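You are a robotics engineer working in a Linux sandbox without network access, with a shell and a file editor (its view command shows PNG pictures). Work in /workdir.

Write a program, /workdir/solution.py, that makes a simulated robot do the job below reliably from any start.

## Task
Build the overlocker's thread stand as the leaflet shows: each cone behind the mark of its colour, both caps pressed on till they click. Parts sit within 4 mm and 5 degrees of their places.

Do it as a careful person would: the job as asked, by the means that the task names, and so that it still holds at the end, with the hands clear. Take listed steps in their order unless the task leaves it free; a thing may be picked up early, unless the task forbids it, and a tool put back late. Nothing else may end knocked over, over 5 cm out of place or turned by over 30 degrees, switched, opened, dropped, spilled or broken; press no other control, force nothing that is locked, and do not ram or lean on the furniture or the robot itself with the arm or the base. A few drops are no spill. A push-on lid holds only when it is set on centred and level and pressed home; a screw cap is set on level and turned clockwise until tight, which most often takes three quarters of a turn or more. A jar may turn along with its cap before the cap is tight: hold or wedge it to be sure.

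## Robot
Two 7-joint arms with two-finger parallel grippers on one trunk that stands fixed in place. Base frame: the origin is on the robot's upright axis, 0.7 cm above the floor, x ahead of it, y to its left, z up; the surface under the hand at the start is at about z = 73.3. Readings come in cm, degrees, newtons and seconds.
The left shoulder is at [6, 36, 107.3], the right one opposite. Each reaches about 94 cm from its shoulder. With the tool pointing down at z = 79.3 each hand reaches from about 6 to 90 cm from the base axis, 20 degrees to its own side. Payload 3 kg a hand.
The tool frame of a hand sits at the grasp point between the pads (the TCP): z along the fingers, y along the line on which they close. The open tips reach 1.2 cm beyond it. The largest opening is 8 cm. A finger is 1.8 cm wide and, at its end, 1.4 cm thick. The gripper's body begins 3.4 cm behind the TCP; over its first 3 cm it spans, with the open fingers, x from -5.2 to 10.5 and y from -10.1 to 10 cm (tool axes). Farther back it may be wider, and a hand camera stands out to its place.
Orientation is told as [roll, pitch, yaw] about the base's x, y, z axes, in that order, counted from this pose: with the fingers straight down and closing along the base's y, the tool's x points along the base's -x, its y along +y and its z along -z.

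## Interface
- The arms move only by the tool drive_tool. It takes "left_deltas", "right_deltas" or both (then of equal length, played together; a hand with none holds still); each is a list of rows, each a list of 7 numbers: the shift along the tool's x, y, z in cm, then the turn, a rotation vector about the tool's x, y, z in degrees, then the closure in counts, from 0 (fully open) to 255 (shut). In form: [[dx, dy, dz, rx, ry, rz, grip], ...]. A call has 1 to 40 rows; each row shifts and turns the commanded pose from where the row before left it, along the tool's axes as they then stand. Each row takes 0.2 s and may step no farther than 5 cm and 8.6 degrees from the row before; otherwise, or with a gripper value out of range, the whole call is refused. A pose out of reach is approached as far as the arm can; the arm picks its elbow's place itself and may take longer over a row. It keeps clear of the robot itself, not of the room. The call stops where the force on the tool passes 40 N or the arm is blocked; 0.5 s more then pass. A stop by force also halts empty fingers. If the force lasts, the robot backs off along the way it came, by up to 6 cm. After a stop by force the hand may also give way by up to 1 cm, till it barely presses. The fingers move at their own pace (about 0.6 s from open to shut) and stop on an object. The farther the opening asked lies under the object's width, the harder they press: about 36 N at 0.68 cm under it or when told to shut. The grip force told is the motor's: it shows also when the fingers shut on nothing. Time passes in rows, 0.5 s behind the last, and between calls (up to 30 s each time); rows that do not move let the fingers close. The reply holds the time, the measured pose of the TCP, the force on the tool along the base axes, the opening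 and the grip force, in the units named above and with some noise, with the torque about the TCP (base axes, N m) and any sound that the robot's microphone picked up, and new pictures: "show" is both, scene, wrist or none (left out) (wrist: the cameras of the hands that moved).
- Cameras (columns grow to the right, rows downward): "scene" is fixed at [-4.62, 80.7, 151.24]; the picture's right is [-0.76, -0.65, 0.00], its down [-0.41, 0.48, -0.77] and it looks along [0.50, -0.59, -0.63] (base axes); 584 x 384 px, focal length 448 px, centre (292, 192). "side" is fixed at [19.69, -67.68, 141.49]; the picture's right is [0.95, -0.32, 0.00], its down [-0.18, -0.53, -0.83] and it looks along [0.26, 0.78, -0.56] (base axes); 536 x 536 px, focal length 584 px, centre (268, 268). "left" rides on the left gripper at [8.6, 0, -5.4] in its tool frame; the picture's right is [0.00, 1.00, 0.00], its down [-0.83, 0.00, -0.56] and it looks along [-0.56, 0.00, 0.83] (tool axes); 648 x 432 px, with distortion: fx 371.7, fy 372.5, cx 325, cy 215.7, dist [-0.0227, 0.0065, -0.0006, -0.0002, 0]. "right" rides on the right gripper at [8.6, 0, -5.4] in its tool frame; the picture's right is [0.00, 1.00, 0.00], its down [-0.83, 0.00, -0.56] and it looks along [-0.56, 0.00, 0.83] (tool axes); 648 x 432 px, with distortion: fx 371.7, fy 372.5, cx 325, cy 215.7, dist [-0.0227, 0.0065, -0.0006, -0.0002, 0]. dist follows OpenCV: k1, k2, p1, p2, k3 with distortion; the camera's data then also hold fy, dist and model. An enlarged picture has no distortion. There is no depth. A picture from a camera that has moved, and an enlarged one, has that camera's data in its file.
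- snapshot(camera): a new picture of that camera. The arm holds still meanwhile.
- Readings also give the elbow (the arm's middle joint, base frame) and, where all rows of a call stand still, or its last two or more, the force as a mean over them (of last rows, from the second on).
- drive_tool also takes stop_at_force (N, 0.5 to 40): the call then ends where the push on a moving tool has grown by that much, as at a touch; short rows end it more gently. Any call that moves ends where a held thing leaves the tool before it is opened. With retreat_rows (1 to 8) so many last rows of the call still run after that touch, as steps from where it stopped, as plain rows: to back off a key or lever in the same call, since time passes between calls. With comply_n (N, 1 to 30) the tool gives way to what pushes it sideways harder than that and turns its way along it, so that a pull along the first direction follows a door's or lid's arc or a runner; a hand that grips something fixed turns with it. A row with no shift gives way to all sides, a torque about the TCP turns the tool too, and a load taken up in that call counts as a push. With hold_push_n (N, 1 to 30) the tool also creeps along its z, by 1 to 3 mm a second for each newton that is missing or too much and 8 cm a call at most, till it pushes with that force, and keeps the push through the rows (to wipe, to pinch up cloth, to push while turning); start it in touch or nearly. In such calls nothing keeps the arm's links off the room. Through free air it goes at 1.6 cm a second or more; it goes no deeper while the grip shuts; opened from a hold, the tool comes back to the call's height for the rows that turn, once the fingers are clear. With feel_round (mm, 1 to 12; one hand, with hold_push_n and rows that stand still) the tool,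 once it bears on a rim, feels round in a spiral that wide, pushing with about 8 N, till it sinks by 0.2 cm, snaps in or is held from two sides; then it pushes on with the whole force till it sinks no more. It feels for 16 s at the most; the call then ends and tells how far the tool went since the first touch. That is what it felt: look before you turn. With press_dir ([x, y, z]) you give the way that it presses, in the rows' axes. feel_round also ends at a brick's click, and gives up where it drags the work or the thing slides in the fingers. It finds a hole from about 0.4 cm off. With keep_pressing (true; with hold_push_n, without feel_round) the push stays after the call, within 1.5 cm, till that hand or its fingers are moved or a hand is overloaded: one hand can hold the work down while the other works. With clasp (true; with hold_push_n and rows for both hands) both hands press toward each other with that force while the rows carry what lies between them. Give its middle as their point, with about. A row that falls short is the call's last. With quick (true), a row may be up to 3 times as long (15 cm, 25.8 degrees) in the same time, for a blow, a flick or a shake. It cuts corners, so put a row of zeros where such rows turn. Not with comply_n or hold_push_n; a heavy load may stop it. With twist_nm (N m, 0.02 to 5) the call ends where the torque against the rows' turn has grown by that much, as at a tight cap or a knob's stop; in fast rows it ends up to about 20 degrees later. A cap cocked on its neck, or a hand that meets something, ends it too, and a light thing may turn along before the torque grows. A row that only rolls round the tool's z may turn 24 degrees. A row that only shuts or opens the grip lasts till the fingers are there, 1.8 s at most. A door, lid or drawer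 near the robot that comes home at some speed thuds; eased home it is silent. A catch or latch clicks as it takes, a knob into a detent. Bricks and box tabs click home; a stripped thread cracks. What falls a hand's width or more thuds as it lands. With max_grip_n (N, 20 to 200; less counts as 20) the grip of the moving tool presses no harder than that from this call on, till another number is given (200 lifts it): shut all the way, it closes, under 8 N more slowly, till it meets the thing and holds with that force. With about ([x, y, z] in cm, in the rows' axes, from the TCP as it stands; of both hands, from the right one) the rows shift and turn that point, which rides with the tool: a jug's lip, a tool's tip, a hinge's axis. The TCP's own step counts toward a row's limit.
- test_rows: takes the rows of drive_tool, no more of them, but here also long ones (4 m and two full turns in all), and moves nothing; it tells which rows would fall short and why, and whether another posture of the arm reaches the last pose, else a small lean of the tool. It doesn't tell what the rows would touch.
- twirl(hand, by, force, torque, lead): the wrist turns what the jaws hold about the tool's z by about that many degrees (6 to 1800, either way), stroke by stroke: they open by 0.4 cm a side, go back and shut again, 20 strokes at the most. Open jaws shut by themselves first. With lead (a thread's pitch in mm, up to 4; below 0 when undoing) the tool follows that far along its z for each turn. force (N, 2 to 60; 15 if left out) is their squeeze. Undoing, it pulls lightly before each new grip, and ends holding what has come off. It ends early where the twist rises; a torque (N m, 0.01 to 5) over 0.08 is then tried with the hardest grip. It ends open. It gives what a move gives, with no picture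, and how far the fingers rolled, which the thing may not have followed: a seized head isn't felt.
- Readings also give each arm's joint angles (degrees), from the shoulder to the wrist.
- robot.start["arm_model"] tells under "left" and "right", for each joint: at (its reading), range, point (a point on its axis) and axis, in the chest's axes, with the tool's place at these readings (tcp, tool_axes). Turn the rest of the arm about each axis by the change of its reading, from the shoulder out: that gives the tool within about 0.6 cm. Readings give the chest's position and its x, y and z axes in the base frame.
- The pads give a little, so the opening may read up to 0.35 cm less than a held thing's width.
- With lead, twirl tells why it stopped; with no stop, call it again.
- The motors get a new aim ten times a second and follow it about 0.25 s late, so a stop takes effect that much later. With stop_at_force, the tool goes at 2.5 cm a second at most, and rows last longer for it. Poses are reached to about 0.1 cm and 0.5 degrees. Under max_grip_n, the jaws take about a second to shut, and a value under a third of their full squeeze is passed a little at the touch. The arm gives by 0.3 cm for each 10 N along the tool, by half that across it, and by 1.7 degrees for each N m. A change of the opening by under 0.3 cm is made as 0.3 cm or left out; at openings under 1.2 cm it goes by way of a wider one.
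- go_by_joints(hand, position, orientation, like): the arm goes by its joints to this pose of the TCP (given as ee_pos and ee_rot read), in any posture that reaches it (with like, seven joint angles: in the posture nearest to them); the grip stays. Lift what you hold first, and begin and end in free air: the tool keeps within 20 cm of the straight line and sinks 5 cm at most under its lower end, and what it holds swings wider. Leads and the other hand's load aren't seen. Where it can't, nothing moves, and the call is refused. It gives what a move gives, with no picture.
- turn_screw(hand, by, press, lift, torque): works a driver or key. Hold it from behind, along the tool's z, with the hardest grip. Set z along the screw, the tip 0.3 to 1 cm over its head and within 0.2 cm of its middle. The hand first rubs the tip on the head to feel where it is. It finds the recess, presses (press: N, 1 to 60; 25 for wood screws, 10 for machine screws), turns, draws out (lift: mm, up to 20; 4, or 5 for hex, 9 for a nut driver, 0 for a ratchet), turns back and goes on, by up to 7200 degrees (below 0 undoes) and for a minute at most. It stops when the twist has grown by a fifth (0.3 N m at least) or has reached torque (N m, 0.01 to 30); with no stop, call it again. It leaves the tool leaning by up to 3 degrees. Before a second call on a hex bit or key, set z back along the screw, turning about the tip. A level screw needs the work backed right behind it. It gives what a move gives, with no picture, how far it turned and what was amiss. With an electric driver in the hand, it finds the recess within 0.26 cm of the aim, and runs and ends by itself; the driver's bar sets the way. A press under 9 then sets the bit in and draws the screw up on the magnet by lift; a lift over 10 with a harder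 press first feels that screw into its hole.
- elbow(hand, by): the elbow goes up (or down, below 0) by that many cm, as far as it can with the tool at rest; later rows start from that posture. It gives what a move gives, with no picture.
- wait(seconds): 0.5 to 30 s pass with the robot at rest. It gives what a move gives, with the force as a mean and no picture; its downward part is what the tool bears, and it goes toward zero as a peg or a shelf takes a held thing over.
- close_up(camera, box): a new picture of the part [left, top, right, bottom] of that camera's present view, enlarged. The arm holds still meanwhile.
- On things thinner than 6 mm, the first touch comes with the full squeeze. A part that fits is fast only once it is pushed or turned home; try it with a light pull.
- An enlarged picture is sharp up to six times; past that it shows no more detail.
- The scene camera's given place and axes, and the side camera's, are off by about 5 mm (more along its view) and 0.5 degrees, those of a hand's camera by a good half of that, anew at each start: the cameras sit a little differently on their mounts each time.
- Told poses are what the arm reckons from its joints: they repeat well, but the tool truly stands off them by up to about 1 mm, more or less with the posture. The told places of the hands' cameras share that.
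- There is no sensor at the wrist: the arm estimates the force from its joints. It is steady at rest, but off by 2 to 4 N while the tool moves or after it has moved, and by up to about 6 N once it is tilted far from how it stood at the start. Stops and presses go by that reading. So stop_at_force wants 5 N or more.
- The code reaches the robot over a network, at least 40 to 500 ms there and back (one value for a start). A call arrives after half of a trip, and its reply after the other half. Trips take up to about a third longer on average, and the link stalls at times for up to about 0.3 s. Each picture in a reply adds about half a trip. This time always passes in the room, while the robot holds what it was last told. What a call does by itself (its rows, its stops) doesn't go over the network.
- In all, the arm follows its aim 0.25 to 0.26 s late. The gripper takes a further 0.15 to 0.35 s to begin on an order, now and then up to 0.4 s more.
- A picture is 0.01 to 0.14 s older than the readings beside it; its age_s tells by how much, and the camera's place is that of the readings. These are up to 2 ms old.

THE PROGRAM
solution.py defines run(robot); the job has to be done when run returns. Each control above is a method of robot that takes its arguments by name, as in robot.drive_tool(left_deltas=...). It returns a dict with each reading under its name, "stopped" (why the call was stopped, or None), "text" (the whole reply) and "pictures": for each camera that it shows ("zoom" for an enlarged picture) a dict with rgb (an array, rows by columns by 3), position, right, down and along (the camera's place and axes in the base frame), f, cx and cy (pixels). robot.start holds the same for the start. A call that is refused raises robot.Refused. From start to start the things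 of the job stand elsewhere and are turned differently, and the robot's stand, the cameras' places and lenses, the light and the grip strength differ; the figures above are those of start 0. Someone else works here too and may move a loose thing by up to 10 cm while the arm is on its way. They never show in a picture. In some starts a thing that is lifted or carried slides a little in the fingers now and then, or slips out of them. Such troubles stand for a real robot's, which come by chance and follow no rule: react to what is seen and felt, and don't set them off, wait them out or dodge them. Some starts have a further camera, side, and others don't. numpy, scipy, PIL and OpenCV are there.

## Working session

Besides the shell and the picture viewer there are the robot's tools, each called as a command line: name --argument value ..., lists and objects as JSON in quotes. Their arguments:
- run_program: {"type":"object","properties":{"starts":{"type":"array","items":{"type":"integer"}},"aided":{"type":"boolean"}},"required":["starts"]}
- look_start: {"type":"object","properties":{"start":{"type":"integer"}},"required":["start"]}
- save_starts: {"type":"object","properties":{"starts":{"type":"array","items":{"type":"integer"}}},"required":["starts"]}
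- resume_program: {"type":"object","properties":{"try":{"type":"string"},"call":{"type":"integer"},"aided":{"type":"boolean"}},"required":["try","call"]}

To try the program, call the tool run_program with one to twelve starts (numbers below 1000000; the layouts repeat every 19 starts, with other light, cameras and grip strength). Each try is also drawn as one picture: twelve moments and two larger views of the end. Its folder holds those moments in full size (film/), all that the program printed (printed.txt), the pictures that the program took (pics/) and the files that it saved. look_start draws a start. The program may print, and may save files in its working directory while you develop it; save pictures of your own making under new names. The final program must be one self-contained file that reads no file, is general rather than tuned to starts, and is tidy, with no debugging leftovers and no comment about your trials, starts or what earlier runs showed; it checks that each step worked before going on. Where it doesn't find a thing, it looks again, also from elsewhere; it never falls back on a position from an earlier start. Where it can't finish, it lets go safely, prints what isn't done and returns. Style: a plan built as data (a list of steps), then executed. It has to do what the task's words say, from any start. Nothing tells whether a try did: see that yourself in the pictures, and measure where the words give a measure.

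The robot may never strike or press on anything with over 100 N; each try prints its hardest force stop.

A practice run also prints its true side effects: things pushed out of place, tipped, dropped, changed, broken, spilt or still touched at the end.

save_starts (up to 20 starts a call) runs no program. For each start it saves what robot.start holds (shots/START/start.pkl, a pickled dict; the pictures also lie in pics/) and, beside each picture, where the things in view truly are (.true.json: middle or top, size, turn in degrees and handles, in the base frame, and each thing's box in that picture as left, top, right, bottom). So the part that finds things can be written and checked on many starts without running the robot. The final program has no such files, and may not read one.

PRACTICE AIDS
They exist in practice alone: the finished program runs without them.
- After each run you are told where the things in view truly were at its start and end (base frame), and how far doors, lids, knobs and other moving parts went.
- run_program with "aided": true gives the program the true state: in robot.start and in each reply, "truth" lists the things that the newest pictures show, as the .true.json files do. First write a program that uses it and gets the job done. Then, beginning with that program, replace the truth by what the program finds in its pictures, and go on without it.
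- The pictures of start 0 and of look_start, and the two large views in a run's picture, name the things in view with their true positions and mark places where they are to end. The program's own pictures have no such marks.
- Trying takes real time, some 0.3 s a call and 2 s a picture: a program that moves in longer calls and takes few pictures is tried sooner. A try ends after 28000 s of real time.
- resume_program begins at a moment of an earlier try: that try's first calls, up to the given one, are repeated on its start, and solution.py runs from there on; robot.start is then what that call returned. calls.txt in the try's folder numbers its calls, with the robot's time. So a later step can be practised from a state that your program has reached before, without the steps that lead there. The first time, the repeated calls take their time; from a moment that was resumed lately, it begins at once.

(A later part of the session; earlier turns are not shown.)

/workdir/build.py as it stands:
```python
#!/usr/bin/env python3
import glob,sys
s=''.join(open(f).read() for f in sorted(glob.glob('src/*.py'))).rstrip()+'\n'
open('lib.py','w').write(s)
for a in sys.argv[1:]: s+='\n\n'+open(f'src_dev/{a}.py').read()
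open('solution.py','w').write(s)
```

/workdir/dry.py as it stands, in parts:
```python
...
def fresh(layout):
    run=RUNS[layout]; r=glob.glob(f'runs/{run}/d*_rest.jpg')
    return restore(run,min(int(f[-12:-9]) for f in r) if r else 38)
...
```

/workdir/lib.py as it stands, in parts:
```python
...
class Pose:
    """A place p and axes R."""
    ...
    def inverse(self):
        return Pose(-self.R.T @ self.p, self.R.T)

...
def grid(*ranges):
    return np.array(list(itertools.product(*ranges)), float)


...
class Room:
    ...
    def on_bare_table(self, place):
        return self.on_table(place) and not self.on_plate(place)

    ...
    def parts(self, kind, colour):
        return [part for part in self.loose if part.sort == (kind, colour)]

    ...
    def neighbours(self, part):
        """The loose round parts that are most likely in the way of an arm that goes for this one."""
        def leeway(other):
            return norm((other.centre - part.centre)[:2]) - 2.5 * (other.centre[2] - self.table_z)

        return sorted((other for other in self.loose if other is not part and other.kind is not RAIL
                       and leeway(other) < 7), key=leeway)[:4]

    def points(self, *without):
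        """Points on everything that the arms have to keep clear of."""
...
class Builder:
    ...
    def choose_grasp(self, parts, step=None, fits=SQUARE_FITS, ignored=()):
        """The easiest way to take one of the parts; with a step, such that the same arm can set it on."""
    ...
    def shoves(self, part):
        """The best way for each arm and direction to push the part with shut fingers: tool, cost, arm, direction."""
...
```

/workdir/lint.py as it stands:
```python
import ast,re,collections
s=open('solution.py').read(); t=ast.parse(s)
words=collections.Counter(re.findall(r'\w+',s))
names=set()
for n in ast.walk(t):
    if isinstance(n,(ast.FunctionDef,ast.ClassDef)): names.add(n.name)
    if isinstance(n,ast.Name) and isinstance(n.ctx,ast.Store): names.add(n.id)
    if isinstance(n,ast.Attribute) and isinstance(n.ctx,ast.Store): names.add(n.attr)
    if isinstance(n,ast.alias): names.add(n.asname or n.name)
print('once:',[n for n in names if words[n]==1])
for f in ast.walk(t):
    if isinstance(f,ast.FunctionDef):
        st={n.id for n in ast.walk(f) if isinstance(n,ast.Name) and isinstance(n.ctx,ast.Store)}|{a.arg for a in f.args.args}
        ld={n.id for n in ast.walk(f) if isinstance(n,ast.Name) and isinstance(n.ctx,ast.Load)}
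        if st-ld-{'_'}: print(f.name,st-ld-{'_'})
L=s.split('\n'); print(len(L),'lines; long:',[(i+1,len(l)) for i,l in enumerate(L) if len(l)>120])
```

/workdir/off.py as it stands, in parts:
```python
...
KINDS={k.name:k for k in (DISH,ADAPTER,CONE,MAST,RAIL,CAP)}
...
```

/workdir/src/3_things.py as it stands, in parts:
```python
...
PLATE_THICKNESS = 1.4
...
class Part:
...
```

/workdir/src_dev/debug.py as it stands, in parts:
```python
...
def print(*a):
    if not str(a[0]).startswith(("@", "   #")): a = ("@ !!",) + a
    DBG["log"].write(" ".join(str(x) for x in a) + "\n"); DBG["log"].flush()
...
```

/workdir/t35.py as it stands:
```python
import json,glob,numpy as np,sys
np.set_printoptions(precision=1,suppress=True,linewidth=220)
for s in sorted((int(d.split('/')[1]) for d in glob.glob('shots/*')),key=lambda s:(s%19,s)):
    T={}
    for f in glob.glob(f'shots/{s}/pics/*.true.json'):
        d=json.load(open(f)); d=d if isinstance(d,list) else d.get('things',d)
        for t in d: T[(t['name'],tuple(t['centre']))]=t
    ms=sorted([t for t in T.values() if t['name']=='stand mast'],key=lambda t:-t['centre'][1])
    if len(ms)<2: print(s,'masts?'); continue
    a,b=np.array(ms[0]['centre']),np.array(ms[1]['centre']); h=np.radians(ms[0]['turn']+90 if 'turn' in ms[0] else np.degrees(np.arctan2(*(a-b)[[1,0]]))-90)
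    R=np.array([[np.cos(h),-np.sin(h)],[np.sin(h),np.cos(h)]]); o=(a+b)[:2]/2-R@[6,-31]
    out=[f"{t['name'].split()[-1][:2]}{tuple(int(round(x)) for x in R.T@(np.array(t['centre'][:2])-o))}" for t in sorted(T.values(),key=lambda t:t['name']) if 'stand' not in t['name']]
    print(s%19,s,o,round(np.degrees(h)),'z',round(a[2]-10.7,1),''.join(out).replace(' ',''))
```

```bash
cd /workdir && ./rep.py 017 -s | cut -c1-220 | head -60; grep -n -A14 "take right mast" runs/017_start10/log.txt | head -34 | cut -c1-210
```

```text
== 017_start10 17 done; snaps 2 p cpu 73
   false 0 short 0 resets 2 calls 307
   !! adapter on pin 4: the mast is put down on a free spot
   !! adapter on pin 4: the mast is put down on a free spot
== 017_start11 17 done; snaps 2 p cpu 58
   false 0 short 0 resets 0 calls 302
   !! dish on pin 4: the mast is put down on a free spot
== 017_start9 17 done; snaps 2 p cpu 77
   false 0 short 0 resets 0 calls 306
   !! dish on pin 4: the mast is put down on a free spot
   !! dish on pin 4: the mast is put down on a free spot
   !! adapter on pin 1: the adapter isn't where it was
('grip', 'adapter', '') 24 [0.76 0.81 0.81] 0.875 0.97
('grip', 'cap', '') 12 [0.87 0.88 0.9 ] 0.93 0.95
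('grip', 'cone', '') 24 [0.77 0.77 0.93] 0.98 1.0
('grip', 'dish', '') 24 [0.78 0.78 0.79] 0.88 0.95
('grip', 'mast', '') 17 [0.9  0.91 0.91] 0.94 0.99
('grip', 'rail', '') 6 [0.79 0.81 0.82] 0.82 0.85
('resting', 'adapter', 'False') 1 [0.] 0.0 0.0
('resting', 'adapter', 'True') 12 [0.62 0.71 0.76] 0.795 0.86
('resting', 'cap', 'True') 6 [0.99 0.99 0.99] 0.99 1.0
('resting', 'cone', 'True') 12 [0.75 0.83 0.84] 0.88 0.92
('resting', 'dish', 'True') 12 [0.89 0.9  0.94] 0.955 0.98
('resting', 'mast', 'True') 11 [0.66 0.69 0.74] 0.79 0.89
('resting', 'rail', 'True') 3 [0.91 0.92 0.94] 0.92 0.94
('seated', 'adapter', 'True') 12 [0.55 0.55 0.56] 0.665 0.78
('seated', 'cap', 'True') 6 [0.9  0.92 0.94] 0.95 0.98
('seated', 'cone', 'True') 12 [0.73 0.74 0.79] 0.845 0.95
('seated', 'dish', 'True') 12 [0.74 0.78 0.79] 0.865 0.91
('seated', 'mast', 'True') 6 [0.65 0.71 0.74] 0.745 0.81
('seated', 'rail', 'True') 3 [0.85 0.91 0.93] 0.91 0.93
201:@ take right mast [ 71.9  -16.79  84.31] tilt 0 open 2.7 lean,yaw [0. 0. 0.] 50 cost 3.7
202-   #164 388.2 r14  [71.88, -16.79, 96.68] [0.2, 0.0, 50.1] F [-1.0, 1.0, 0.2] w 8.0 0.0 q [30, 31, -16, 92, 10, 59, -40]  
203-@ resting mast v165 sup 0.69 True tilt 0.0 err [-0.04 -0.03  0.01] truetilt 0 moved [-0.04  0.05  0.  ]
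204-   #166 390.5 r3  [71.92, -16.77, 95.61] [0.2, 0.1, 50.1] F [-1.3, 1.9, 0.3] w 2.74 0.0 q [30, 32, -16, 92, 10, 58, -40]  
205-   #167 393.2 r10 {'stop_at_force': 9.0} [71.89, -16.71, 90.73] [0.2, 0.1, 50.1] F [-1.7, 0.0, 0.2] w 2.74 0.1 q [29, 35, -15, 94, 11, 53, -40]  
206-   #168 394.8 r2  [71.89, -16.7, 90.75] [0.2, 0.1, 50.1] F [-1.8, 0.2, 0.3] w 1.2 42.7 q [29, 35, -15, 94, 11, 53, -40]  
207-   #169 396.8 r6  [71.87, -16.83, 94.2] [0.2, 0.1, 50.1] F [-1.6, 1.2, 0.2] w 1.2 41.9 q [29, 32, -15, 93, 10, 56, -40]  
208-   #170 405.3 r33  [59.52, -42.3, 95.15] [0.4, 0.1, 1.4] F [-1.2, 0.7, 0.5] w 1.2 42.3 q [23, 9, -30, 128, 7, 45, -13]  
209-@ grip mast v171 sup 0.96 foot [-0.03 -0.02 15.72] axis [0.28 0.02] tilt 0.4 err [-0.01  0.03  0.03] truetilt 0 true-in-tool [ 0.01 -0.04  6.45]
210-   #173 409.8 r15 {'stop_at_force': 9.0} [59.58, -42.27, 90.36] [0.4, 0.3, 1.3] F [-2.8, 1.8, 6.7] w 1.2 41.7 q [22, 15, -28, 129, 12, 39, -16]  
211-   #174 411.6 r2  [59.57, -42.28, 90.35] [0.4, 0.2, 1.3] F [-1.8, 1.8, -0.1] w 2.39 0.1 q [22, 15, -28, 129, 12, 39, -16]  
212-@ !! adapter on pin 4: the mast is put down on a free spot
213-   #175 413.1 r4  [59.52, -42.32, 95.99] [0.3, 0.2, 1.3] F [-1.5, 0.3, 0.6] w 2.39 0.0 q [22, 8, -30, 128, 6, 46, -12]  
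214-   #176 415.0 r2  [59.52, -42.32, 95.99] [0.4, 0.2, 1.3] F [-1.8, 0.3, 0.8] w 8.0 0.0 q [22, 8, -30, 128, 6, 46, -12]  
215-   #177 418.7 r14  [56.46, -47.83, 107.62] [-0.1, 5.0, 61.3] F [-0.7, 1.5, 0.5] w 8.0 0.1 q [19, -5, -30, 123, -8, 64, -68]  
--
218:@ take right mast [ 72.02 -23.18  84.31] tilt 0 open 2.7 lean,yaw [0. 0. 0.] 10 cost 4.3
219-   #183 441.1 r15  [72.03, -23.13, 96.77] [0.2, -0.1, 10.0] F [-1.4, 0.4, 1.5] w 8.0 0.0 q [35, 30, -28, 96, 16, 58, -9]  
220-@ resting mast v184 sup 0.74 True tilt 0.0 err [-0.02 -0.03  0.01] truetilt 0 moved [-0.04  0.05  0.  ]
221-   #185 442.9 r3  [71.94, -23.17, 95.6] [0.2, -0.1, 10.0] F [-1.5, 0.8, 2.0] w 2.69 0.0 q [34, 31, -28, 96, 17, 57, -9]  
222-   #186 445.6 r10 {'stop_at_force': 9.0} [71.96, -23.13, 90.73] [0.2, -0.1, 10.0] F [-0.7, 0.2, 1.1] w 2.69 0.0 q [33, 35, -26, 98, 19, 52, -10]  
223-   #187 447.2 r2  [71.96, -23.15, 90.75] [0.2, -0.1, 10.0] F [-0.8, 0.4, 1.2] w 1.17 42.1 q [33, 35, -26, 98, 19, 52, -10]  
224-   #188 449.1 r6  [71.99, -23.22, 94.22] [0.2, -0.1, 10.0] F [-1.1, 0.0, -0.9] w 1.17 42.6 q [35, 32, -28, 97, 18, 56, -10]  
225-   #189 454.5 r18  [63.29, -34.15, 95.24] [0.3, -0.1, 31.2] F [-1.0, 0.2, -0.1] w 1.17 41.7 q [30, 14, -29, 121, 10, 47, -36]  
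226-@ grip mast v190 sup 0.94 foot [-0.06 -0.02 15.7 ] axis [0.14 0.07] tilt 0.3 err [ 0.02 -0.   -0.06] truetilt 0 true-in-tool [-0.02  0.    6.34]
227-   #192 459.1 r15 {'stop_at_force': 9.0} [63.34, -34.15, 90.34] [0.3, -0.1, 31.2] F [-1.9, 0.9, 5.9] w 1.17 41.9 q [30, 20, -29, 122, 15, 42, -40]  
228-   #193 461.0 r2  [63.33, -34.16, 90.34] [0.3, -0.1, 31.2] F [-1.2, 0.9, 1.6] w 2.37 0.0 q [30, 20, -29, 122, 15, 42, -40]  
229-@ !! adapter on pin 4: the mast is put down on a free spot
230-   #194 462.5 r4  [63.31, -34.17, 96.08] [0.3, -0.2, 31.2] F [-1.7, 1.0, -0.9] w 2.37 0.1 q [31, 14, -31, 120, 10, 48, -36]  
231-   #195 464.4 r2  [63.31, -34.17, 96.09] [0.3, -0.1, 31.2] F [-1.7, 0.9, -0.9] w 8.0 0.0 q [31, 14, -30, 120, 10, 48, -36]  
232-   #196 467.2 r10  [60.27, -39.73, 107.6] [-0.1, 5.0, 61.4] F [-1.2, 1.0, 1.0] w 8.0 0.1 q [29, 0, -31, 117, -5, 65, -62]  
--
350:@ take right mast [ 63.3  -34.12  83.89] tilt 0 open 2.7 lean,yaw [ -0. -34.   0.] 90 cost 7.9
351-   #292 697.0 l30  [30.03, 70.38, 112.15] [-0.1, -0.3, 24.9] F [0.0, -2.2, 0.7] w 8.0 0.1 q [-33, -26, -20, 136, -9, 69, -22]  
```

View /workdir/runs/017_start10/film.png

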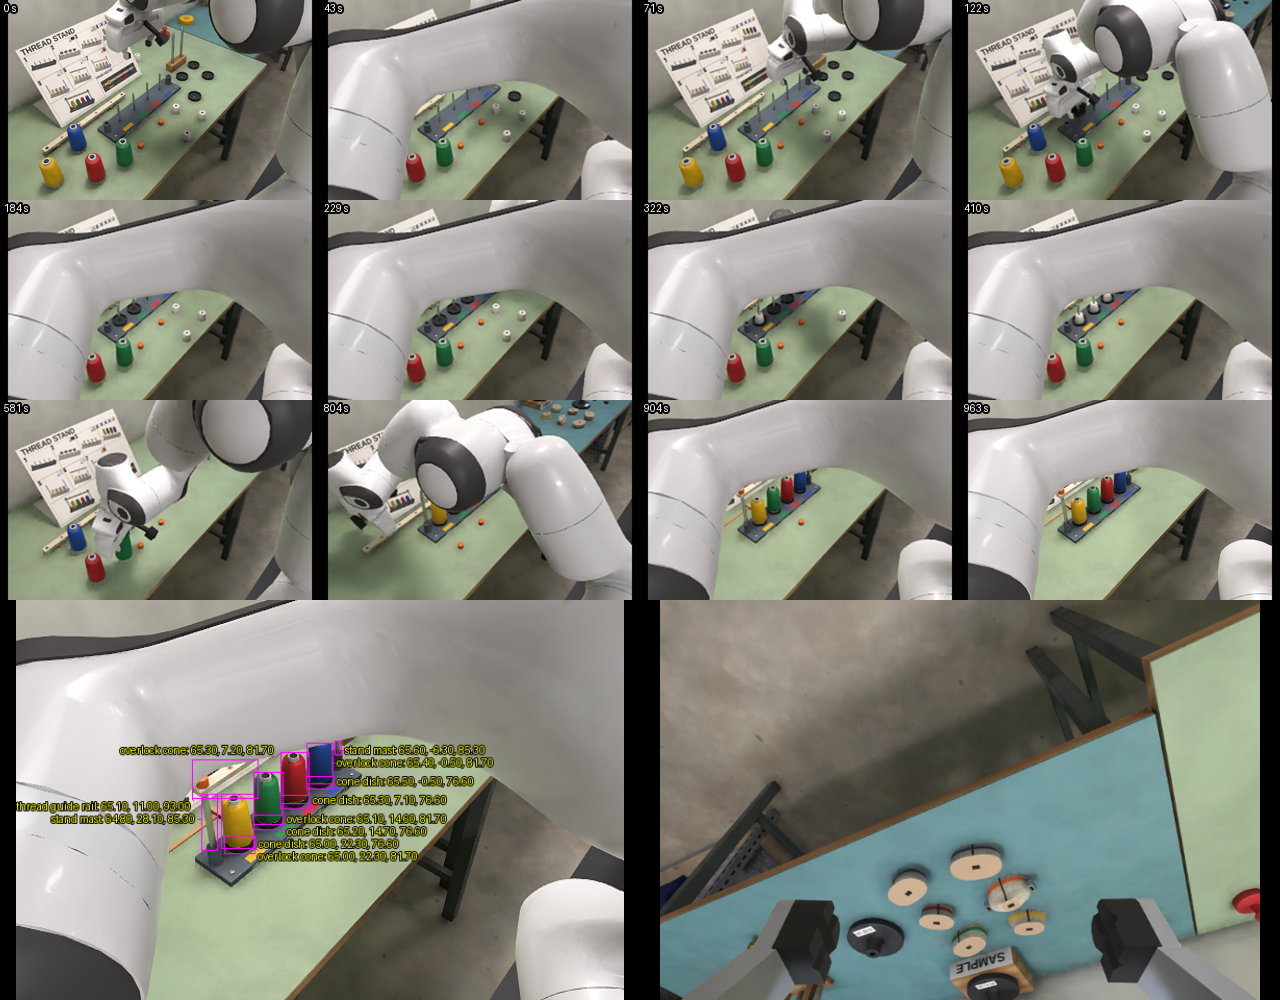

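```bash
cd /workdir && cat > cov.py <<'EOF'
from dry import *
layout,k=int(sys.argv[1]),sys.argv[2]; kind=KINDS[k]; step_cm=float(sys.argv[3]) if len(sys.argv)>3 else 3
b=fresh(layout); room=b.room
steps=[s for s in b.plan if s.kind is kind]
for s in b.plan[:b.plan.index(steps[-1])+1]:
    room.loose.remove(room.parts(s.kind,s.colour)[0])
    if s is not steps[-1]: room.mounted[s]=Part(s.kind,s.colour,room.stand*Pose([0,s.y,s.seat]))
pts=room.points(); low=pts[pts[:,2]<room.table_z+max(kind.height,1.5)+.1]; tree=cKDTree(low[:,:2])
K=6; im=np.full((66*K,124*K,3),255,np.uint8); px=lambda l:(int((62-l[1])*K),int((38-l[0])*K))
for l in room.stand.inverse()(pts): cv2.circle(im,px(l),0,(150,150,150),-1)
t0=time.time(); cnt=Counter()
for x,y in grid(np.arange(-1,32,step_cm),np.arange(-56,57,step_cm)):
    p=room.stand([x,y,-PLATE_THICKNESS])
    if not room.on_bare_table(p) or tree.query(p[:2])[0]<kind.radius+.3: continue
    if min(norm((p-a.linkage.shoulder)[:2]) for a in b.arms)>88: continue
    part=Part(kind,steps[-1].colour,Pose(p)); room.loose.append(part)
    col=(0,200,0) if b.choose_grasp([part]) else (0,200,255) if b.choose_grasp([part],ignored=room.neighbours(part)) else (255,0,0) if any(o[0] for o in b.shoves(part)) else (0,0,255)
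    room.loose.remove(part); cnt[col]+=1
    cv2.circle(im,px((x,y)),5,col,-1)
cv2.putText(im,f'{layout} {k}',(5,15),0,.5,(0,0,0))
print(layout,k,dict(cnt),round(time.time()-t0)); cv2.imwrite(f'v/cov_{layout}_{k}.png',im)
EOF
export OMP_NUM_THREADS=1 OPENBLAS_NUM_THREADS=1
( (python3 cov.py 10 dish; python3 cov.py 11 dish; python3 cov.py 0 dish) & (python3 cov.py 10 adapter; python3 cov.py 11 adapter; python3 cov.py 0 adapter); wait )
python3 -c "
import cv2,numpy as np
cv2.imwrite('v/a.png',np.vstack([np.hstack([cv2.imread(f'v/cov_{l}_{k}.png') for k in ('dish','adapter')]) for l in (10,11,0)]))"
```

```text
10 dish {(0, 200, 0): 149, (0, 200, 255): 24, (0, 0, 255): 14, (255, 0, 0): 1} 297
10 adapter {(0, 200, 0): 178, (0, 200, 255): 19, (0, 0, 255): 15} 315
11 dish {(0, 200, 0): 133, (0, 200, 255): 15, (0, 0, 255): 9, (255, 0, 0): 1} 233
Still running in the background as job /tmp/bash_jobs.1000/20decdd795bd (pid 6717).
```

View /workdir/v/a.png

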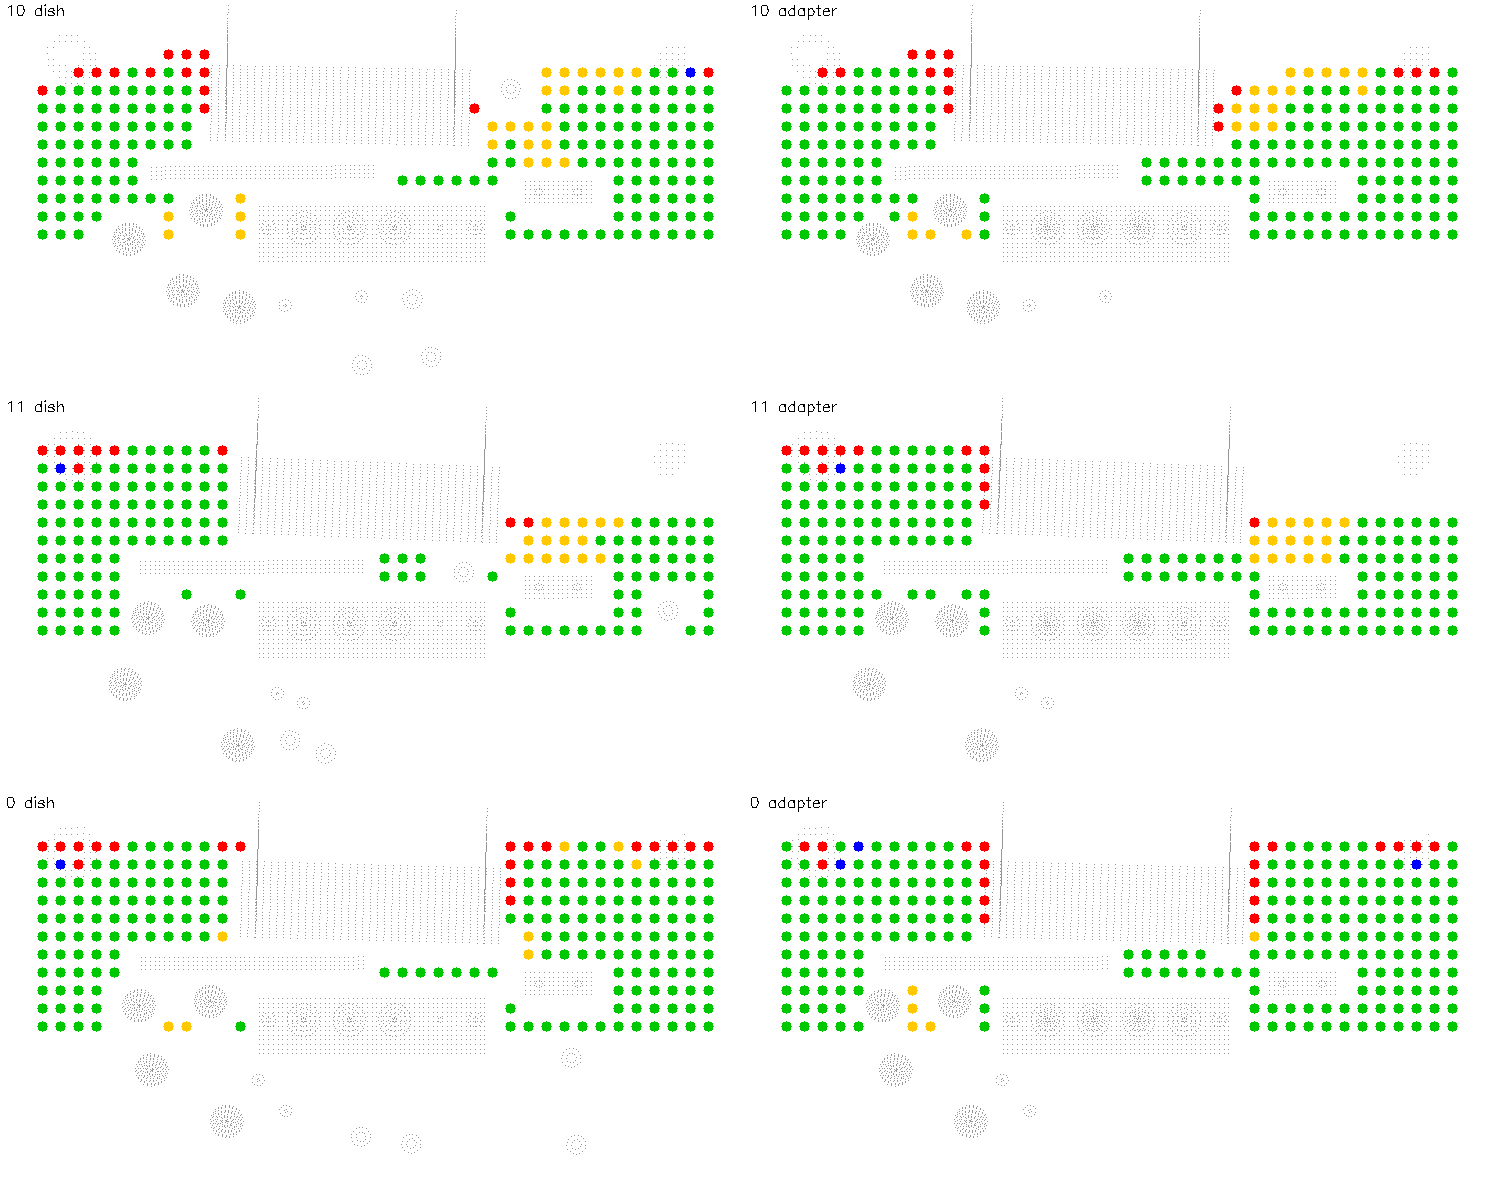

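save_starts --starts '[1900,1901,1902,1903,1904,1905,1906,1907,1908,1909,1910,1911,1912,1913,24,3800,3801,3802,3803,3804]'

```text
shots/1900: start.pkl, pics/000_scene.true.json, pics/000_right.true.json, pics/000_left.true.json, pics/000_side.true.json
shots/1901: start.pkl, pics/000_scene.true.json, pics/000_right.true.json, pics/000_left.true.json, pics/000_side.true.json
shots/1902: start.pkl, pics/000_scene.true.json, pics/000_right.true.json, pics/000_left.true.json, pics/000_side.true.json
shots/1903: start.pkl, pics/000_scene.true.json, pics/000_right.true.json, pics/000_left.true.json, pics/000_side.true.json
shots/1904: start.pkl, pics/000_scene.true.json, pics/000_right.true.json, pics/000_left.true.json, pics/000_side.true.json
shots/1905: start.pkl, pics/000_scene.true.json, pics/000_right.true.json, pics/000_left.true.json, pics/000_side.true.json
shots/1906: start.pkl, pics/000_scene.true.json, pics/000_right.true.json, pics/000_left.true.json, pics/000_side.true.json
shots/1907: start.pkl, pics/000_scene.true.json, pics/000_right.true.json, pics/000_left.true.json, pics/000_side.true.json
shots/1908: start.pkl, pics/000_scene.true.json, pics/000_right.true.json, pics/000_left.true.json, pics/000_side.true.json
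shots/1909: start.pkl, pics/000_scene.true.json, pics/000_right.true.json, pics/000_left.true.json, pics/000_side.true.json
shots/1910: start.pkl, pics/000_scene.true.json, pics/000_right.true.json, pics/000_left.true.json, pics/000_side.true.json
shots/1911: start.pkl, pics/000_scene.true.json, pics/000_right.true.json, pics/000_left.true.json, pics/000_side.true.json
shots/1912: start.pkl, pics/000_scene.true.json, pics/000_right.true.json, pics/000_left.true.json, pics/000_side.true.json
shots/1913: start.pkl, pics/000_scene.true.json, pics/000_right.true.json, pics/000_left.true.json, pics/000_side.true.json
shots/24: start.pkl, pics/000_scene.true.json, pics/000_right.true.json, pics/000_left.true.json, pics/000_side.true.json
shots/3800: start.pkl, pics/000_scene.true.json, pics/000_right.true.json, pics/000_left.true.json, pics/000_side.true.json
shots/3801: start.pkl, pics/000_scene.true.json, pics/000_right.true.json, pics/000_left.true.json, pics/000_side.true.json
shots/3802: start.pkl, pics/000_scene.true.json, pics/000_right.true.json, pics/000_left.true.json, pics/000_side.true.json
shots/3803: start.pkl, pics/000_scene.true.json, pics/000_right.true.json, pics/000_left.true.json, pics/000_side.true.json
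shots/3804: start.pkl, pics/000_scene.true.json, pics/000_right.true.json, pics/000_left.true.json, pics/000_side.true.json
```

save_starts --starts '[3805,3806,3807,3808,3809,3810,3811,3812,3813,570000,570001,570002,570003,570004,570005,570006,570007,570008,570009,570010]'

```text
shots/3805: start.pkl, pics/000_scene.true.json, pics/000_right.true.json, pics/000_left.true.json, pics/000_side.true.json
shots/3806: start.pkl, pics/000_scene.true.json, pics/000_right.true.json, pics/000_left.true.json, pics/000_side.true.json
shots/3807: start.pkl, pics/000_scene.true.json, pics/000_right.true.json, pics/000_left.true.json, pics/000_side.true.json
shots/3808: start.pkl, pics/000_scene.true.json, pics/000_right.true.json, pics/000_left.true.json, pics/000_side.true.json
shots/3809: start.pkl, pics/000_scene.true.json, pics/000_right.true.json, pics/000_left.true.json, pics/000_side.true.json
shots/3810: start.pkl, pics/000_scene.true.json, pics/000_right.true.json, pics/000_left.true.json, pics/000_side.true.json
shots/3811: start.pkl, pics/000_scene.true.json, pics/000_right.true.json, pics/000_left.true.json, pics/000_side.true.json
shots/3812: start.pkl, pics/000_scene.true.json, pics/000_right.true.json, pics/000_left.true.json, pics/000_side.true.json
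shots/3813: start.pkl, pics/000_scene.true.json, pics/000_right.true.json, pics/000_left.true.json, pics/000_side.true.json
shots/570000: start.pkl, pics/000_scene.true.json, pics/000_right.true.json, pics/000_left.true.json, pics/000_side.true.json
shots/570001: start.pkl, pics/000_scene.true.json, pics/000_right.true.json, pics/000_left.true.json, pics/000_side.true.json
shots/570002: start.pkl, pics/000_scene.true.json, pics/000_right.true.json, pics/000_left.true.json, pics/000_side.true.json
shots/570003: start.pkl, pics/000_scene.true.json, pics/000_right.true.json, pics/000_left.true.json, pics/000_side.true.json
shots/570004: start.pkl, pics/000_scene.true.json, pics/000_right.true.json, pics/000_left.true.json, pics/000_side.true.json
shots/570005: start.pkl, pics/000_scene.true.json, pics/000_right.true.json, pics/000_left.true.json, pics/000_side.true.json
shots/570006: start.pkl, pics/000_scene.true.json, pics/000_right.true.json, pics/000_left.true.json, pics/000_side.true.json
shots/570007: start.pkl, pics/000_scene.true.json, pics/000_right.true.json, pics/000_left.true.json, pics/000_side.true.json
shots/570008: start.pkl, pics/000_scene.true.json, pics/000_right.true.json, pics/000_left.true.json, pics/000_side.true.json
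shots/570009: start.pkl, pics/000_scene.true.json, pics/000_right.true.json, pics/000_left.true.json, pics/000_side.true.json
shots/570010: start.pkl, pics/000_scene.true.json, pics/000_right.true.json, pics/000_left.true.json, pics/000_side.true.json
```

save_starts --starts '[570011,570012,570013,950000,950001,950002,950003,950004,950005,950006,950007,950008,950009,950010,950011,950012,950013,100,119,138]'

```text
shots/570011: start.pkl, pics/000_scene.true.json, pics/000_right.true.json, pics/000_left.true.json, pics/000_side.true.json
shots/570012: start.pkl, pics/000_scene.true.json, pics/000_right.true.json, pics/000_left.true.json, pics/000_side.true.json
shots/570013: start.pkl, pics/000_scene.true.json, pics/000_right.true.json, pics/000_left.true.json, pics/000_side.true.json
shots/950000: start.pkl, pics/000_scene.true.json, pics/000_right.true.json, pics/000_left.true.json, pics/000_side.true.json
shots/950001: start.pkl, pics/000_scene.true.json, pics/000_right.true.json, pics/000_left.true.json, pics/000_side.true.json
shots/950002: start.pkl, pics/000_scene.true.json, pics/000_right.true.json, pics/000_left.true.json, pics/000_side.true.json
shots/950003: start.pkl, pics/000_scene.true.json, pics/000_right.true.json, pics/000_left.true.json, pics/000_side.true.json
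shots/950004: start.pkl, pics/000_scene.true.json, pics/000_right.true.json, pics/000_left.true.json, pics/000_side.true.json
shots/950005: start.pkl, pics/000_scene.true.json, pics/000_right.true.json, pics/000_left.true.json, pics/000_side.true.json
shots/950006: start.pkl, pics/000_scene.true.json, pics/000_right.true.json, pics/000_left.true.json, pics/000_side.true.json
shots/950007: start.pkl, pics/000_scene.true.json, pics/000_right.true.json, pics/000_left.true.json, pics/000_side.true.json
shots/950008: start.pkl, pics/000_scene.true.json, pics/000_right.true.json, pics/000_left.true.json, pics/000_side.true.json
shots/950009: start.pkl, pics/000_scene.true.json, pics/000_right.true.json, pics/000_left.true.json, pics/000_side.true.json
shots/950010: start.pkl, pics/000_scene.true.json, pics/000_right.true.json, pics/000_left.true.json, pics/000_side.true.json
shots/950011: start.pkl, pics/000_scene.true.json, pics/000_right.true.json, pics/000_left.true.json, pics/000_side.true.json
shots/950012: start.pkl, pics/000_scene.true.json, pics/000_right.true.json, pics/000_left.true.json, pics/000_side.true.json
shots/950013: start.pkl, pics/000_scene.true.json, pics/000_right.true.json, pics/000_left.true.json, pics/000_side.true.json
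shots/100: start.pkl, pics/000_scene.true.json, pics/000_right.true.json, pics/000_left.true.json, pics/000_side.true.json
shots/119: start.pkl, pics/000_scene.true.json, pics/000_right.true.json, pics/000_left.true.json, pics/000_side.true.json
shots/138: start.pkl, pics/000_scene.true.json, pics/000_right.true.json, pics/000_left.true.json, pics/000_side.true.json
```

```bash
cd /workdir && python3 t35.py | python3 -c "
import sys,re,collections
G=collections.OrderedDict()
for l in sys.stdin:
    m=re.match(r'(\d+) (\d+) \[\s*(\S+)\s+(\S+?)\s*\] (\S+)',l)
    if not m: print(l.strip()); continue
    k=(m[1],round(float(m[3])/2),round(float(m[4])/2)); G.setdefault(k,[]).append((m[2],m[3],m[4],m[5]))
for k,v in G.items(): print(k[0],v[0][1:],[x[0] for x in v])
"
```

```text
0 ('52.2', '20.3', '10') ['0', '1900', '3800', '570000', '950000']
1 ('63.8', '16.2', '8') ['1', '3801', '570001', '950001']
1 ('52.4', '24.7', '8') ['1901']
2 ('57.4', '21.6', '-3') ['2', '3802', '570002']
2 ('52.2', '16.8', '-3') ['1902', '950002']
3 ('57.2', '18.5', '3') ['3', '3803']
3 ('67.2', '19.', '3') ['1903', '570003', '950003']
4 ('64.1', '25.1', '13') ['4', '1904', '3804', '570004', '950004']
5 ('57.1', '12.2', '-4') ['5', '138', '950005']
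5 ('68.', '16.4', '-5') ['24', '100', '119', '1905', '3805', '570005']
6 ('55.1', '18.9', '14') ['6', '1906', '570006', '950006']
6 ('58.', '9.4', '14') ['3806']
7 ('68.1', '6.4', '-4') ['7', '1907', '3807', '570007', '950007']
8 ('55.6', '-3.', '-11') ['8', '1908', '3808', '570008', '950008']
9 ('57.1', '18.3', '15') ['28', '47', '66', '85', '104', '1909', '3809', '570009', '950009']
10 ('65.5', '11.', '1') ['29', '48', '67', '86', '105', '143', '1910', '3810', '570010']
10 ('65.5', '10.9', '1') ['124', '950010']
11 ('62.7', '19.3', '14') ['30', '49', '68', '87', '106', '125', '1911', '3811', '570011', '950011']
12 ('66.1', '14.5', '-13') ['31', '1912', '3812', '570012', '950012']
13 ('50.4', '21.7', '13') ['32', '1913', '3813', '570013', '950013']
```

```bash
cd /workdir && ./build.py && python3 lint.py; wc -l solution.py; df -h . | tail -1
```

```text
once: ['__call__', 'run', '__mul__']
1934 lines; long: []
1933 solution.py
/dev/vda        252G  6.7G   75G   9% /
```

run_program --starts '[14,15,16,17,18]'

```text
start 14: the program ran to its end; ended at 842 s after 357 calls; force stops 0; side effects: none; picture: runs/021_start14/film.png
truly, at the start (base frame, cm): cone dish middle [51.4, 5.6, 75.0], turned 169.0 degrees; cone adapter middle [50.2, 12.2, 76.0], turned 178.0 degrees; overlock cone middle [54.8, 60.1, 79.7], turned -68.0 degrees; cone dish middle [51.3, -19.6, 75.0], turned 39.0 degrees; cone adapter middle [60.5, -7.0, 76.0], turned 43.0 degrees; overlock cone middle [47.9, 39.5, 79.7], turned 136.0 degrees; cone dish middle [42.0, 10.0, 75.0], turned 155.0 degrees; cone adapter middle [51.0, 29.2, 76.0], turned 10.0 degrees; overlock cone middle [38.3, 53.7, 79.7], turned -177.0 degrees; cone dish middle [83.8, -20.7, 75.0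], turned -8.0 degrees; cone adapter middle [58.7, -17.1, 76.0], turned -138.0 degrees; overlock cone middle [57.1, 42.4, 79.7], turned -85.0 degrees; stand mast middle [70.1, -9.5, 84.1], turned -85.0 degrees; stand mast middle [70.6, -15.8, 84.1], turned -85.0 degrees; thread guide rail middle [69.2, 38.5, 76.1], turned -85.0 degrees; mast cap middle [45.0, 30.4, 75.4], turned 61.0 degrees
truly, at the end (base frame, cm): cone dish middle [61.2, 21.5, 76.4], turned -157.0 degrees; cone adapter middle [61.2, 21.4, 77.8], turned -147.0 degrees; overlock cone middle [60.5, 29.0, 81.5], turned -92.0 degrees; cone dish middle [61.9, 13.9, 76.4], turned 74.0 degrees; cone adapter middle [61.9, 13.9, 77.8], turned 109.0 degrees; overlock cone middle [61.3, 21.4, 81.5], turned 97.0 degrees; cone dish middle [60.5, 29.0, 76.4], turned -169.0 degrees; cone adapter middle [60.4, 29.0, 77.8], turned 38.0 degrees; overlock cone middle [61.9, 13.8, 81.5], turned -157.0 degrees; cone dish middle [62.6, 6.3, 76.4], turned -92.0 degrees; cone adapter middle [62.6, 6.3, 77.8], turned -73.0 degrees; overlock cone middle [62.6, 6.2, 81.5], turned -35.0 degrees; stand mast middle [59.9, 34.8, 85.1], turned -56.0 degrees; stand mast middle [63.1, 0.6, 85.1], turned -98.0 degrees; thread guide rail middle [61.5, 17.6, 92.8], turned 95.0 degrees; mast cap middle [59.9, 34.8, 94.4], turned 82.0 degrees

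start 15: the program ran to its end; ended at 831 s after 367 calls; force stops 0; side effects: none; picture: runs/021_start15/film.png
truly, at the start (base frame, cm): cone dish middle [40.5, 0.7, 73.8], turned 6.0 degrees; cone adapter middle [33.3, 7.5, 74.8], turned -93.0 degrees; overlock cone middle [42.7, 69.4, 78.5], turned 78.0 degrees; cone dish middle [30.7, -8.5, 73.8], turned -177.0 degrees; cone adapter middle [24.4, 36.5, 74.8], turned -1.0 degrees; overlock cone middle [24.5, 53.4, 78.5], turned -75.0 degrees; cone dish middle [56.4, 19.6, 73.8], turned -91.0 degrees; cone adapter middle [33.2, 37.2, 74.8], turned 81.0 degrees; overlock cone middle [26.3, 62.3, 78.5], turned -82.0 degrees; cone dish middle [36.9, 19.1, 73.8], turned 81.0 degrees; cone adapter middle [29.0, 22.5, 74.8], turned 127.0 degrees; overlock cone middle [44.7, 58.6, 78.5], turned -65.0 degrees; stand mast middle [56.8, 1.5, 82.9], turned -83.0 degrees; stand mast middle [57.6, -4.9, 82.9], turned -83.0 degrees; thread guide rail middle [54.3, 49.4, 74.9], turned -83.0 degrees; mast cap middle [32.5, 48.8, 74.2], turned 150.0 degrees
truly, at the end (base frame, cm): cone dish middle [47.8, 24.5, 75.2], turned 90.0 degrees; cone adapter middle [48.8, 17.0, 76.6], turned -41.0 degrees; overlock cone middle [46.0, 39.7, 80.3], turned 41.0 degrees; cone dish middle [48.8, 16.9, 75.2], turned -110.0 degrees; cone adapter middle [47.8, 24.6, 76.6], turned -6.0 degrees; overlock cone middle [46.9, 32.0, 80.3], turned -143.0 degrees; cone dish middle [46.9, 32.1, 75.2], turned -69.0 degrees; cone adapter middle [45.9, 39.6, 76.6], turned 88.0 degrees; overlock cone middle [47.8, 24.6, 80.3], turned -165.0 degrees; cone dish middle [45.9, 39.6, 75.2], turned 118.0 degrees; cone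 adapter middle [46.9, 32.0, 76.6], turned 164.0 degrees; overlock cone middle [48.8, 17.0, 80.3], turned -133.0 degrees; stand mast middle [45.2, 45.4, 83.9], turned -38.0 degrees; stand mast middle [49.5, 11.2, 83.9], turned -38.0 degrees; thread guide rail middle [47.4, 28.2, 91.6], turned 97.0 degrees; mast cap middle [45.2, 45.3, 93.2], turned 128.0 degrees
dish on pin 3: the dish isn't where it was

start 16: the program ran to its end; ended at 858 s after 360 calls; force stops 0; side effects: none; picture: runs/021_start16/film.png
truly, at the start (base frame, cm): cone dish middle [39.6, 14.6, 75.1], turned -144.0 degrees; cone adapter middle [45.3, 32.7, 76.1], turned -28.0 degrees; overlock cone middle [46.6, 75.2, 79.8], turned -107.0 degrees; cone dish middle [51.3, -3.6, 75.1], turned 180.0 degrees; cone adapter middle [34.8, 39.6, 76.1], turned -173.0 degrees; overlock cone middle [30.8, 48.2, 79.8], turned -98.0 degrees; cone dish middle [74.0, -6.8, 75.1], turned 167.0 degrees; cone adapter middle [67.6, 20.2, 76.1], turned 61.0 degrees; overlock cone middle [31.0, 61.3, 79.8], turned -92.0 degrees; cone dish middle [53.5, 5.7, 75.1], turned 109.0 degrees; cone adapter middle [33.2, 30.2, 76.1], turned -29.0 degrees; overlock cone middle [42.9, 61.3, 79.8], turned -82.0 degrees; stand mast middle [67.1, 10.6, 84.2], turned -76.0 degrees; stand mast middle [68.6, 4.4, 84.2], turned -76.0 degrees; thread guide rail middle [59.3, 57.9, 76.2], turned -76.0 degrees; mast cap middle [38.5, 34.5, 75.5], turned 70.0 degrees
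truly, at the end (base frame, cm): cone dish middle [52.0, 47.3, 76.5], turned -100.0 degrees; cone adapter middle [53.8, 39.9, 77.9], turned -9.0 degrees; overlock cone middle [52.0, 47.3, 81.6], turned -138.0 degrees; cone dish middle [55.6, 32.5, 76.5], turned -121.0 degrees; cone adapter middle [52.0, 47.3, 77.9], turned -143.0 degrees; overlock cone middle [53.9, 40.0, 81.6], turned -160.0 degrees; cone dish middle [57.4, 25.2, 76.5], turned 152.0 degrees; cone adapter middle [57.4, 25.1, 77.9], turned 45.0 degrees; overlock cone middle [55.7, 32.4, 81.6], turned -89.0 degrees; cone dish middle [53.8, 39.9, 76.5], turned 152.0 degrees; cone adapter middle [55.6, 32.5, 77.9], turned -2.0 degrees; overlock cone middle [57.4, 25.2, 81.6], turned -143.0 degrees; stand mast middle [50.7, 52.9, 85.2], turned -32.0 degrees; stand mast middle [58.8, 19.5, 85.2], turned -32.0 degrees; thread guide rail middle [54.7, 36.2, 92.9], turned 104.0 degrees; mast cap middle [58.8, 19.5, 94.5], turned 8.0 degrees

start 17: the program ran to its end; ended at 863 s after 399 calls; force stops 0; side effects: none; picture: runs/021_start17/film.png
truly, at the start (base frame, cm): cone dish middle [69.5, -21.9, 75.4], turned -57.0 degrees; cone adapter middle [53.3, -1.7, 76.4], turned 16.0 degrees; overlock cone middle [51.0, 63.0, 80.1], turned -52.0 degrees; cone dish middle [49.8, -14.8, 75.4], turned -52.0 degrees; cone adapter middle [62.2, -1.1, 76.4], turned 96.0 degrees; overlock cone middle [42.5, 44.6, 80.1], turned -173.0 degrees; cone dish middle [83.4, -5.5, 75.4], turned -117.0 degrees; cone adapter middle [40.2, 32.0, 76.4], turned -165.0 degrees; overlock cone middle [41.4, 55.5, 80.1], turned -111.0 degrees; cone dish middle [48.0, 17.2, 75.4], turned -155.0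 degrees; cone adapter middle [51.4, 35.0, 76.4], turned -21.0 degrees; overlock cone middle [57.1, 54.4, 80.1], turned -31.0 degrees; stand mast middle [73.1, -0.7, 84.5], turned -80.0 degrees; stand mast middle [74.2, -7.0, 84.5], turned -80.0 degrees; thread guide rail middle [68.0, 47.0, 76.5], turned -80.0 degrees; mast cap middle [38.8, 26.8, 75.8], turned 89.0 degrees
truly, at the end (base frame, cm): cone dish middle [62.9, 21.9, 76.8], turned -17.0 degrees; cone adapter middle [62.9, 21.9, 78.2], turned 86.0 degrees; overlock cone middle [60.2, 36.9, 81.9], turned -57.0 degrees; cone dish middle [61.6, 29.4, 76.8], turned 4.0 degrees; cone adapter middle [64.3, 14.4, 78.2], turned 76.0 degrees; overlock cone middle [61.6, 29.3, 81.9], turned -147.0 degrees; cone dish middle [64.3, 14.4, 76.8], turned 180.0 degrees; cone adapter middle [61.6, 29.3, 78.2], turned 175.0 degrees; overlock cone middle [63.0, 21.9, 81.9], turned -176.0 degrees; cone dish middle [60.2, 36.8, 76.8], turned -115.0 degrees; cone adapter middle [60.2, 36.8, 78.2], turned -11.0 degrees; overlock cone middle [64.3, 14.3, 81.9], turned -6.0 degrees; stand mast middle [59.1, 42.5, 85.5], turned -35.0 degrees; stand mast middle [65.3, 8.7, 85.5], turned 2.0 degrees; thread guide rail middle [62.2, 25.5, 93.2], turned 100.0 degrees; mast cap middle [65.3, 8.7, 94.8], turned 39.0 degrees
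dish on pin 4: the mast is put down on a free spot

start 18: the program ran to its end; ended at 916 s after 362 calls; force stops 0; side effects: none; picture: runs/021_start18/film.png
truly, at the start (base frame, cm): cone dish middle [40.2, 0.5, 73.6], turned -171.0 degrees; cone adapter middle [35.3, 12.8, 74.6], turned 69.0 degrees; overlock cone middle [39.9, 60.7, 78.3], turned -73.0 degrees; cone dish middle [61.2, 9.9, 73.6], turned -13.0 degrees; cone adapter middle [32.4, -1.6, 74.6], turned -23.0 degrees; overlock cone middle [30.7, 49.3, 78.3], turned -109.0 degrees; cone dish middle [72.8, -10.4, 73.6], turned 137.0 degrees; cone adapter middle [28.5, 35.4, 74.6], turned 129.0 degrees; overlock cone middle [27.8, 60.0, 78.3], turned -110.0 degrees; cone dish middle [49.9, -18.4, 73.6], turned -85.0 degrees; cone adapter middle [40.1, 19.6, 74.6], turned 177.0 degrees; overlock cone middle [49.4, 53.3, 78.3], turned -76.0 degrees; stand mast middle [59.0, 0.9, 82.7], turned -83.0 degrees; stand mast middle [59.8, -5.4, 82.7], turned -83.0 degrees; thread guide rail middle [56.4, 48.8, 74.7], turned -83.0 degrees; mast cap middle [37.8, 50.0, 74.0], turned 73.0 degrees
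truly, at the end (base frame, cm): cone dish middle [49.1, 31.5, 75.0], turned -127.0 degrees; cone adapter middle [50.0, 24.0, 76.4], turned 16.0 degrees; overlock cone middle [48.1, 39.1, 80.1], turned -96.0 degrees; cone dish middle [48.1, 39.1, 75.0], turned -21.0 degrees; cone adapter middle [51.0, 16.4, 76.4], turned 29.0 degrees; overlock cone middle [49.0, 31.6, 80.1], turned -146.0 degrees; cone dish middle [50.0, 24.0, 75.0], turned 129.0 degrees; cone adapter middle [48.1, 39.0, 76.4], turned 151.0 degrees; overlock cone middle [49.9, 23.9, 80.1], turned 167.0 degrees; cone dish middle [50.9, 16.4, 75.0], turned -33.0 degrees; cone adapter middle [49.0, 31.5, 76.4], turned -146.0 degrees; overlock cone middle [51.0, 16.4, 80.1], turned -54.0 degrees; stand mast middle [47.3, 44.8, 83.7], turned -37.0 degrees; stand mast middle [51.6, 10.7, 83.7], turned -38.0 degrees; thread guide rail middle [49.5, 27.7, 91.4], turned 97.0 degrees; mast cap middle [47.3, 44.7, 93.0], turned 96.0 degrees
```

```bash
cd /workdir && for d in $(ls -d runs/*_start1[4-8]); do echo $d; uniq -c $d/printed.txt | cut -c1-200; done
```

```text
runs/021_start14
runs/021_start15
      1 dish on pin 3: the dish isn't where it was
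runs/021_start16
runs/021_start17
      1 dish on pin 4: the mast is put down on a free spot
runs/021_start18
```

```bash
cd /workdir && cp solution.py old/v5/solution_run021.py && mkdir -p old/v6 && cp src/* old/v6/; ls runs/021_start14/film runs/021_start14/pics | tr '\n' ' ' | cut -c1-900; tail -12 runs/021_start14/calls.txt | cut -c1-200
cat > ends.py <<'EOF'
import cv2,glob,sys,numpy as np
rows=[]
for d in sorted(glob.glob(f'runs/{sys.argv[1]}_start*')):
    f=cv2.imread(d+'/film.png'); t=[cv2.resize(f[400:600,960:1280],(432,288))]
    ps=sorted(p for p in glob.glob(d+'/pics/*') if p[-3:] in('png','jpg'))
    t+=[cv2.resize(cv2.imread(ps[i]),(432,288)) for i in (-5,-1)]
    cv2.putText(t[0],d.split('start')[1],(300,30),0,.8,(0,0,255),2); rows.append(np.hstack(t))
for k in range(0,len(rows),5): cv2.imwrite(f'v/ends{k//5}.png',np.vstack(rows[k:k+5]))
EOF
python3 ends.py 021
```

```text
runs/021_start14/film: 00_0s.png 01_31s.png 02_75s.png 03_109s.png 04_145s.png 05_186s.png 06_265s.png 07_337s.png 08_427s.png 09_527s.png 10_724s.png 11_842s.png  runs/021_start14/pics: 000_left.json 000_left.png 000_right.json 000_right.png 000_scene.json 000_scene.png 000_side.json 000_side.png 004_left.json 004_left.png 006_left.json 006_left.png 009_left.json 009_left.png 011_left.json 011_left.png 014_left.json 014_left.png 018_right.json 018_right.png 020_right.json 020_right.png 023_right.json 023_right.png 025_right.json 025_right.png 028_right.json 028_right.png 030_right.json 030_right.png 033_right.json 033_right.png 036_right.json 036_right.png 041_left.json 041_left.png 043_left.json 043_left.png 046_left.json 046_left.png 049_left.json 049_left.png 052_left.json 052_left.png 060_left.json 060_left.png 062_left.json 062_left.png 069_left.json 069_left.png 072_left.json 072_
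346 816.2 s drive_tool
347 818.0 s drive_tool
348 819.6 s drive_tool
349 821.4 s drive_tool
350 821.7 s snapshot
351 824.7 s drive_tool
352 826.1 s drive_tool
353 828.9 s drive_tool
354 832.5 s drive_tool
355 833.7 s drive_tool
356 835.5 s drive_tool
357 842.2 s drive_tool
```

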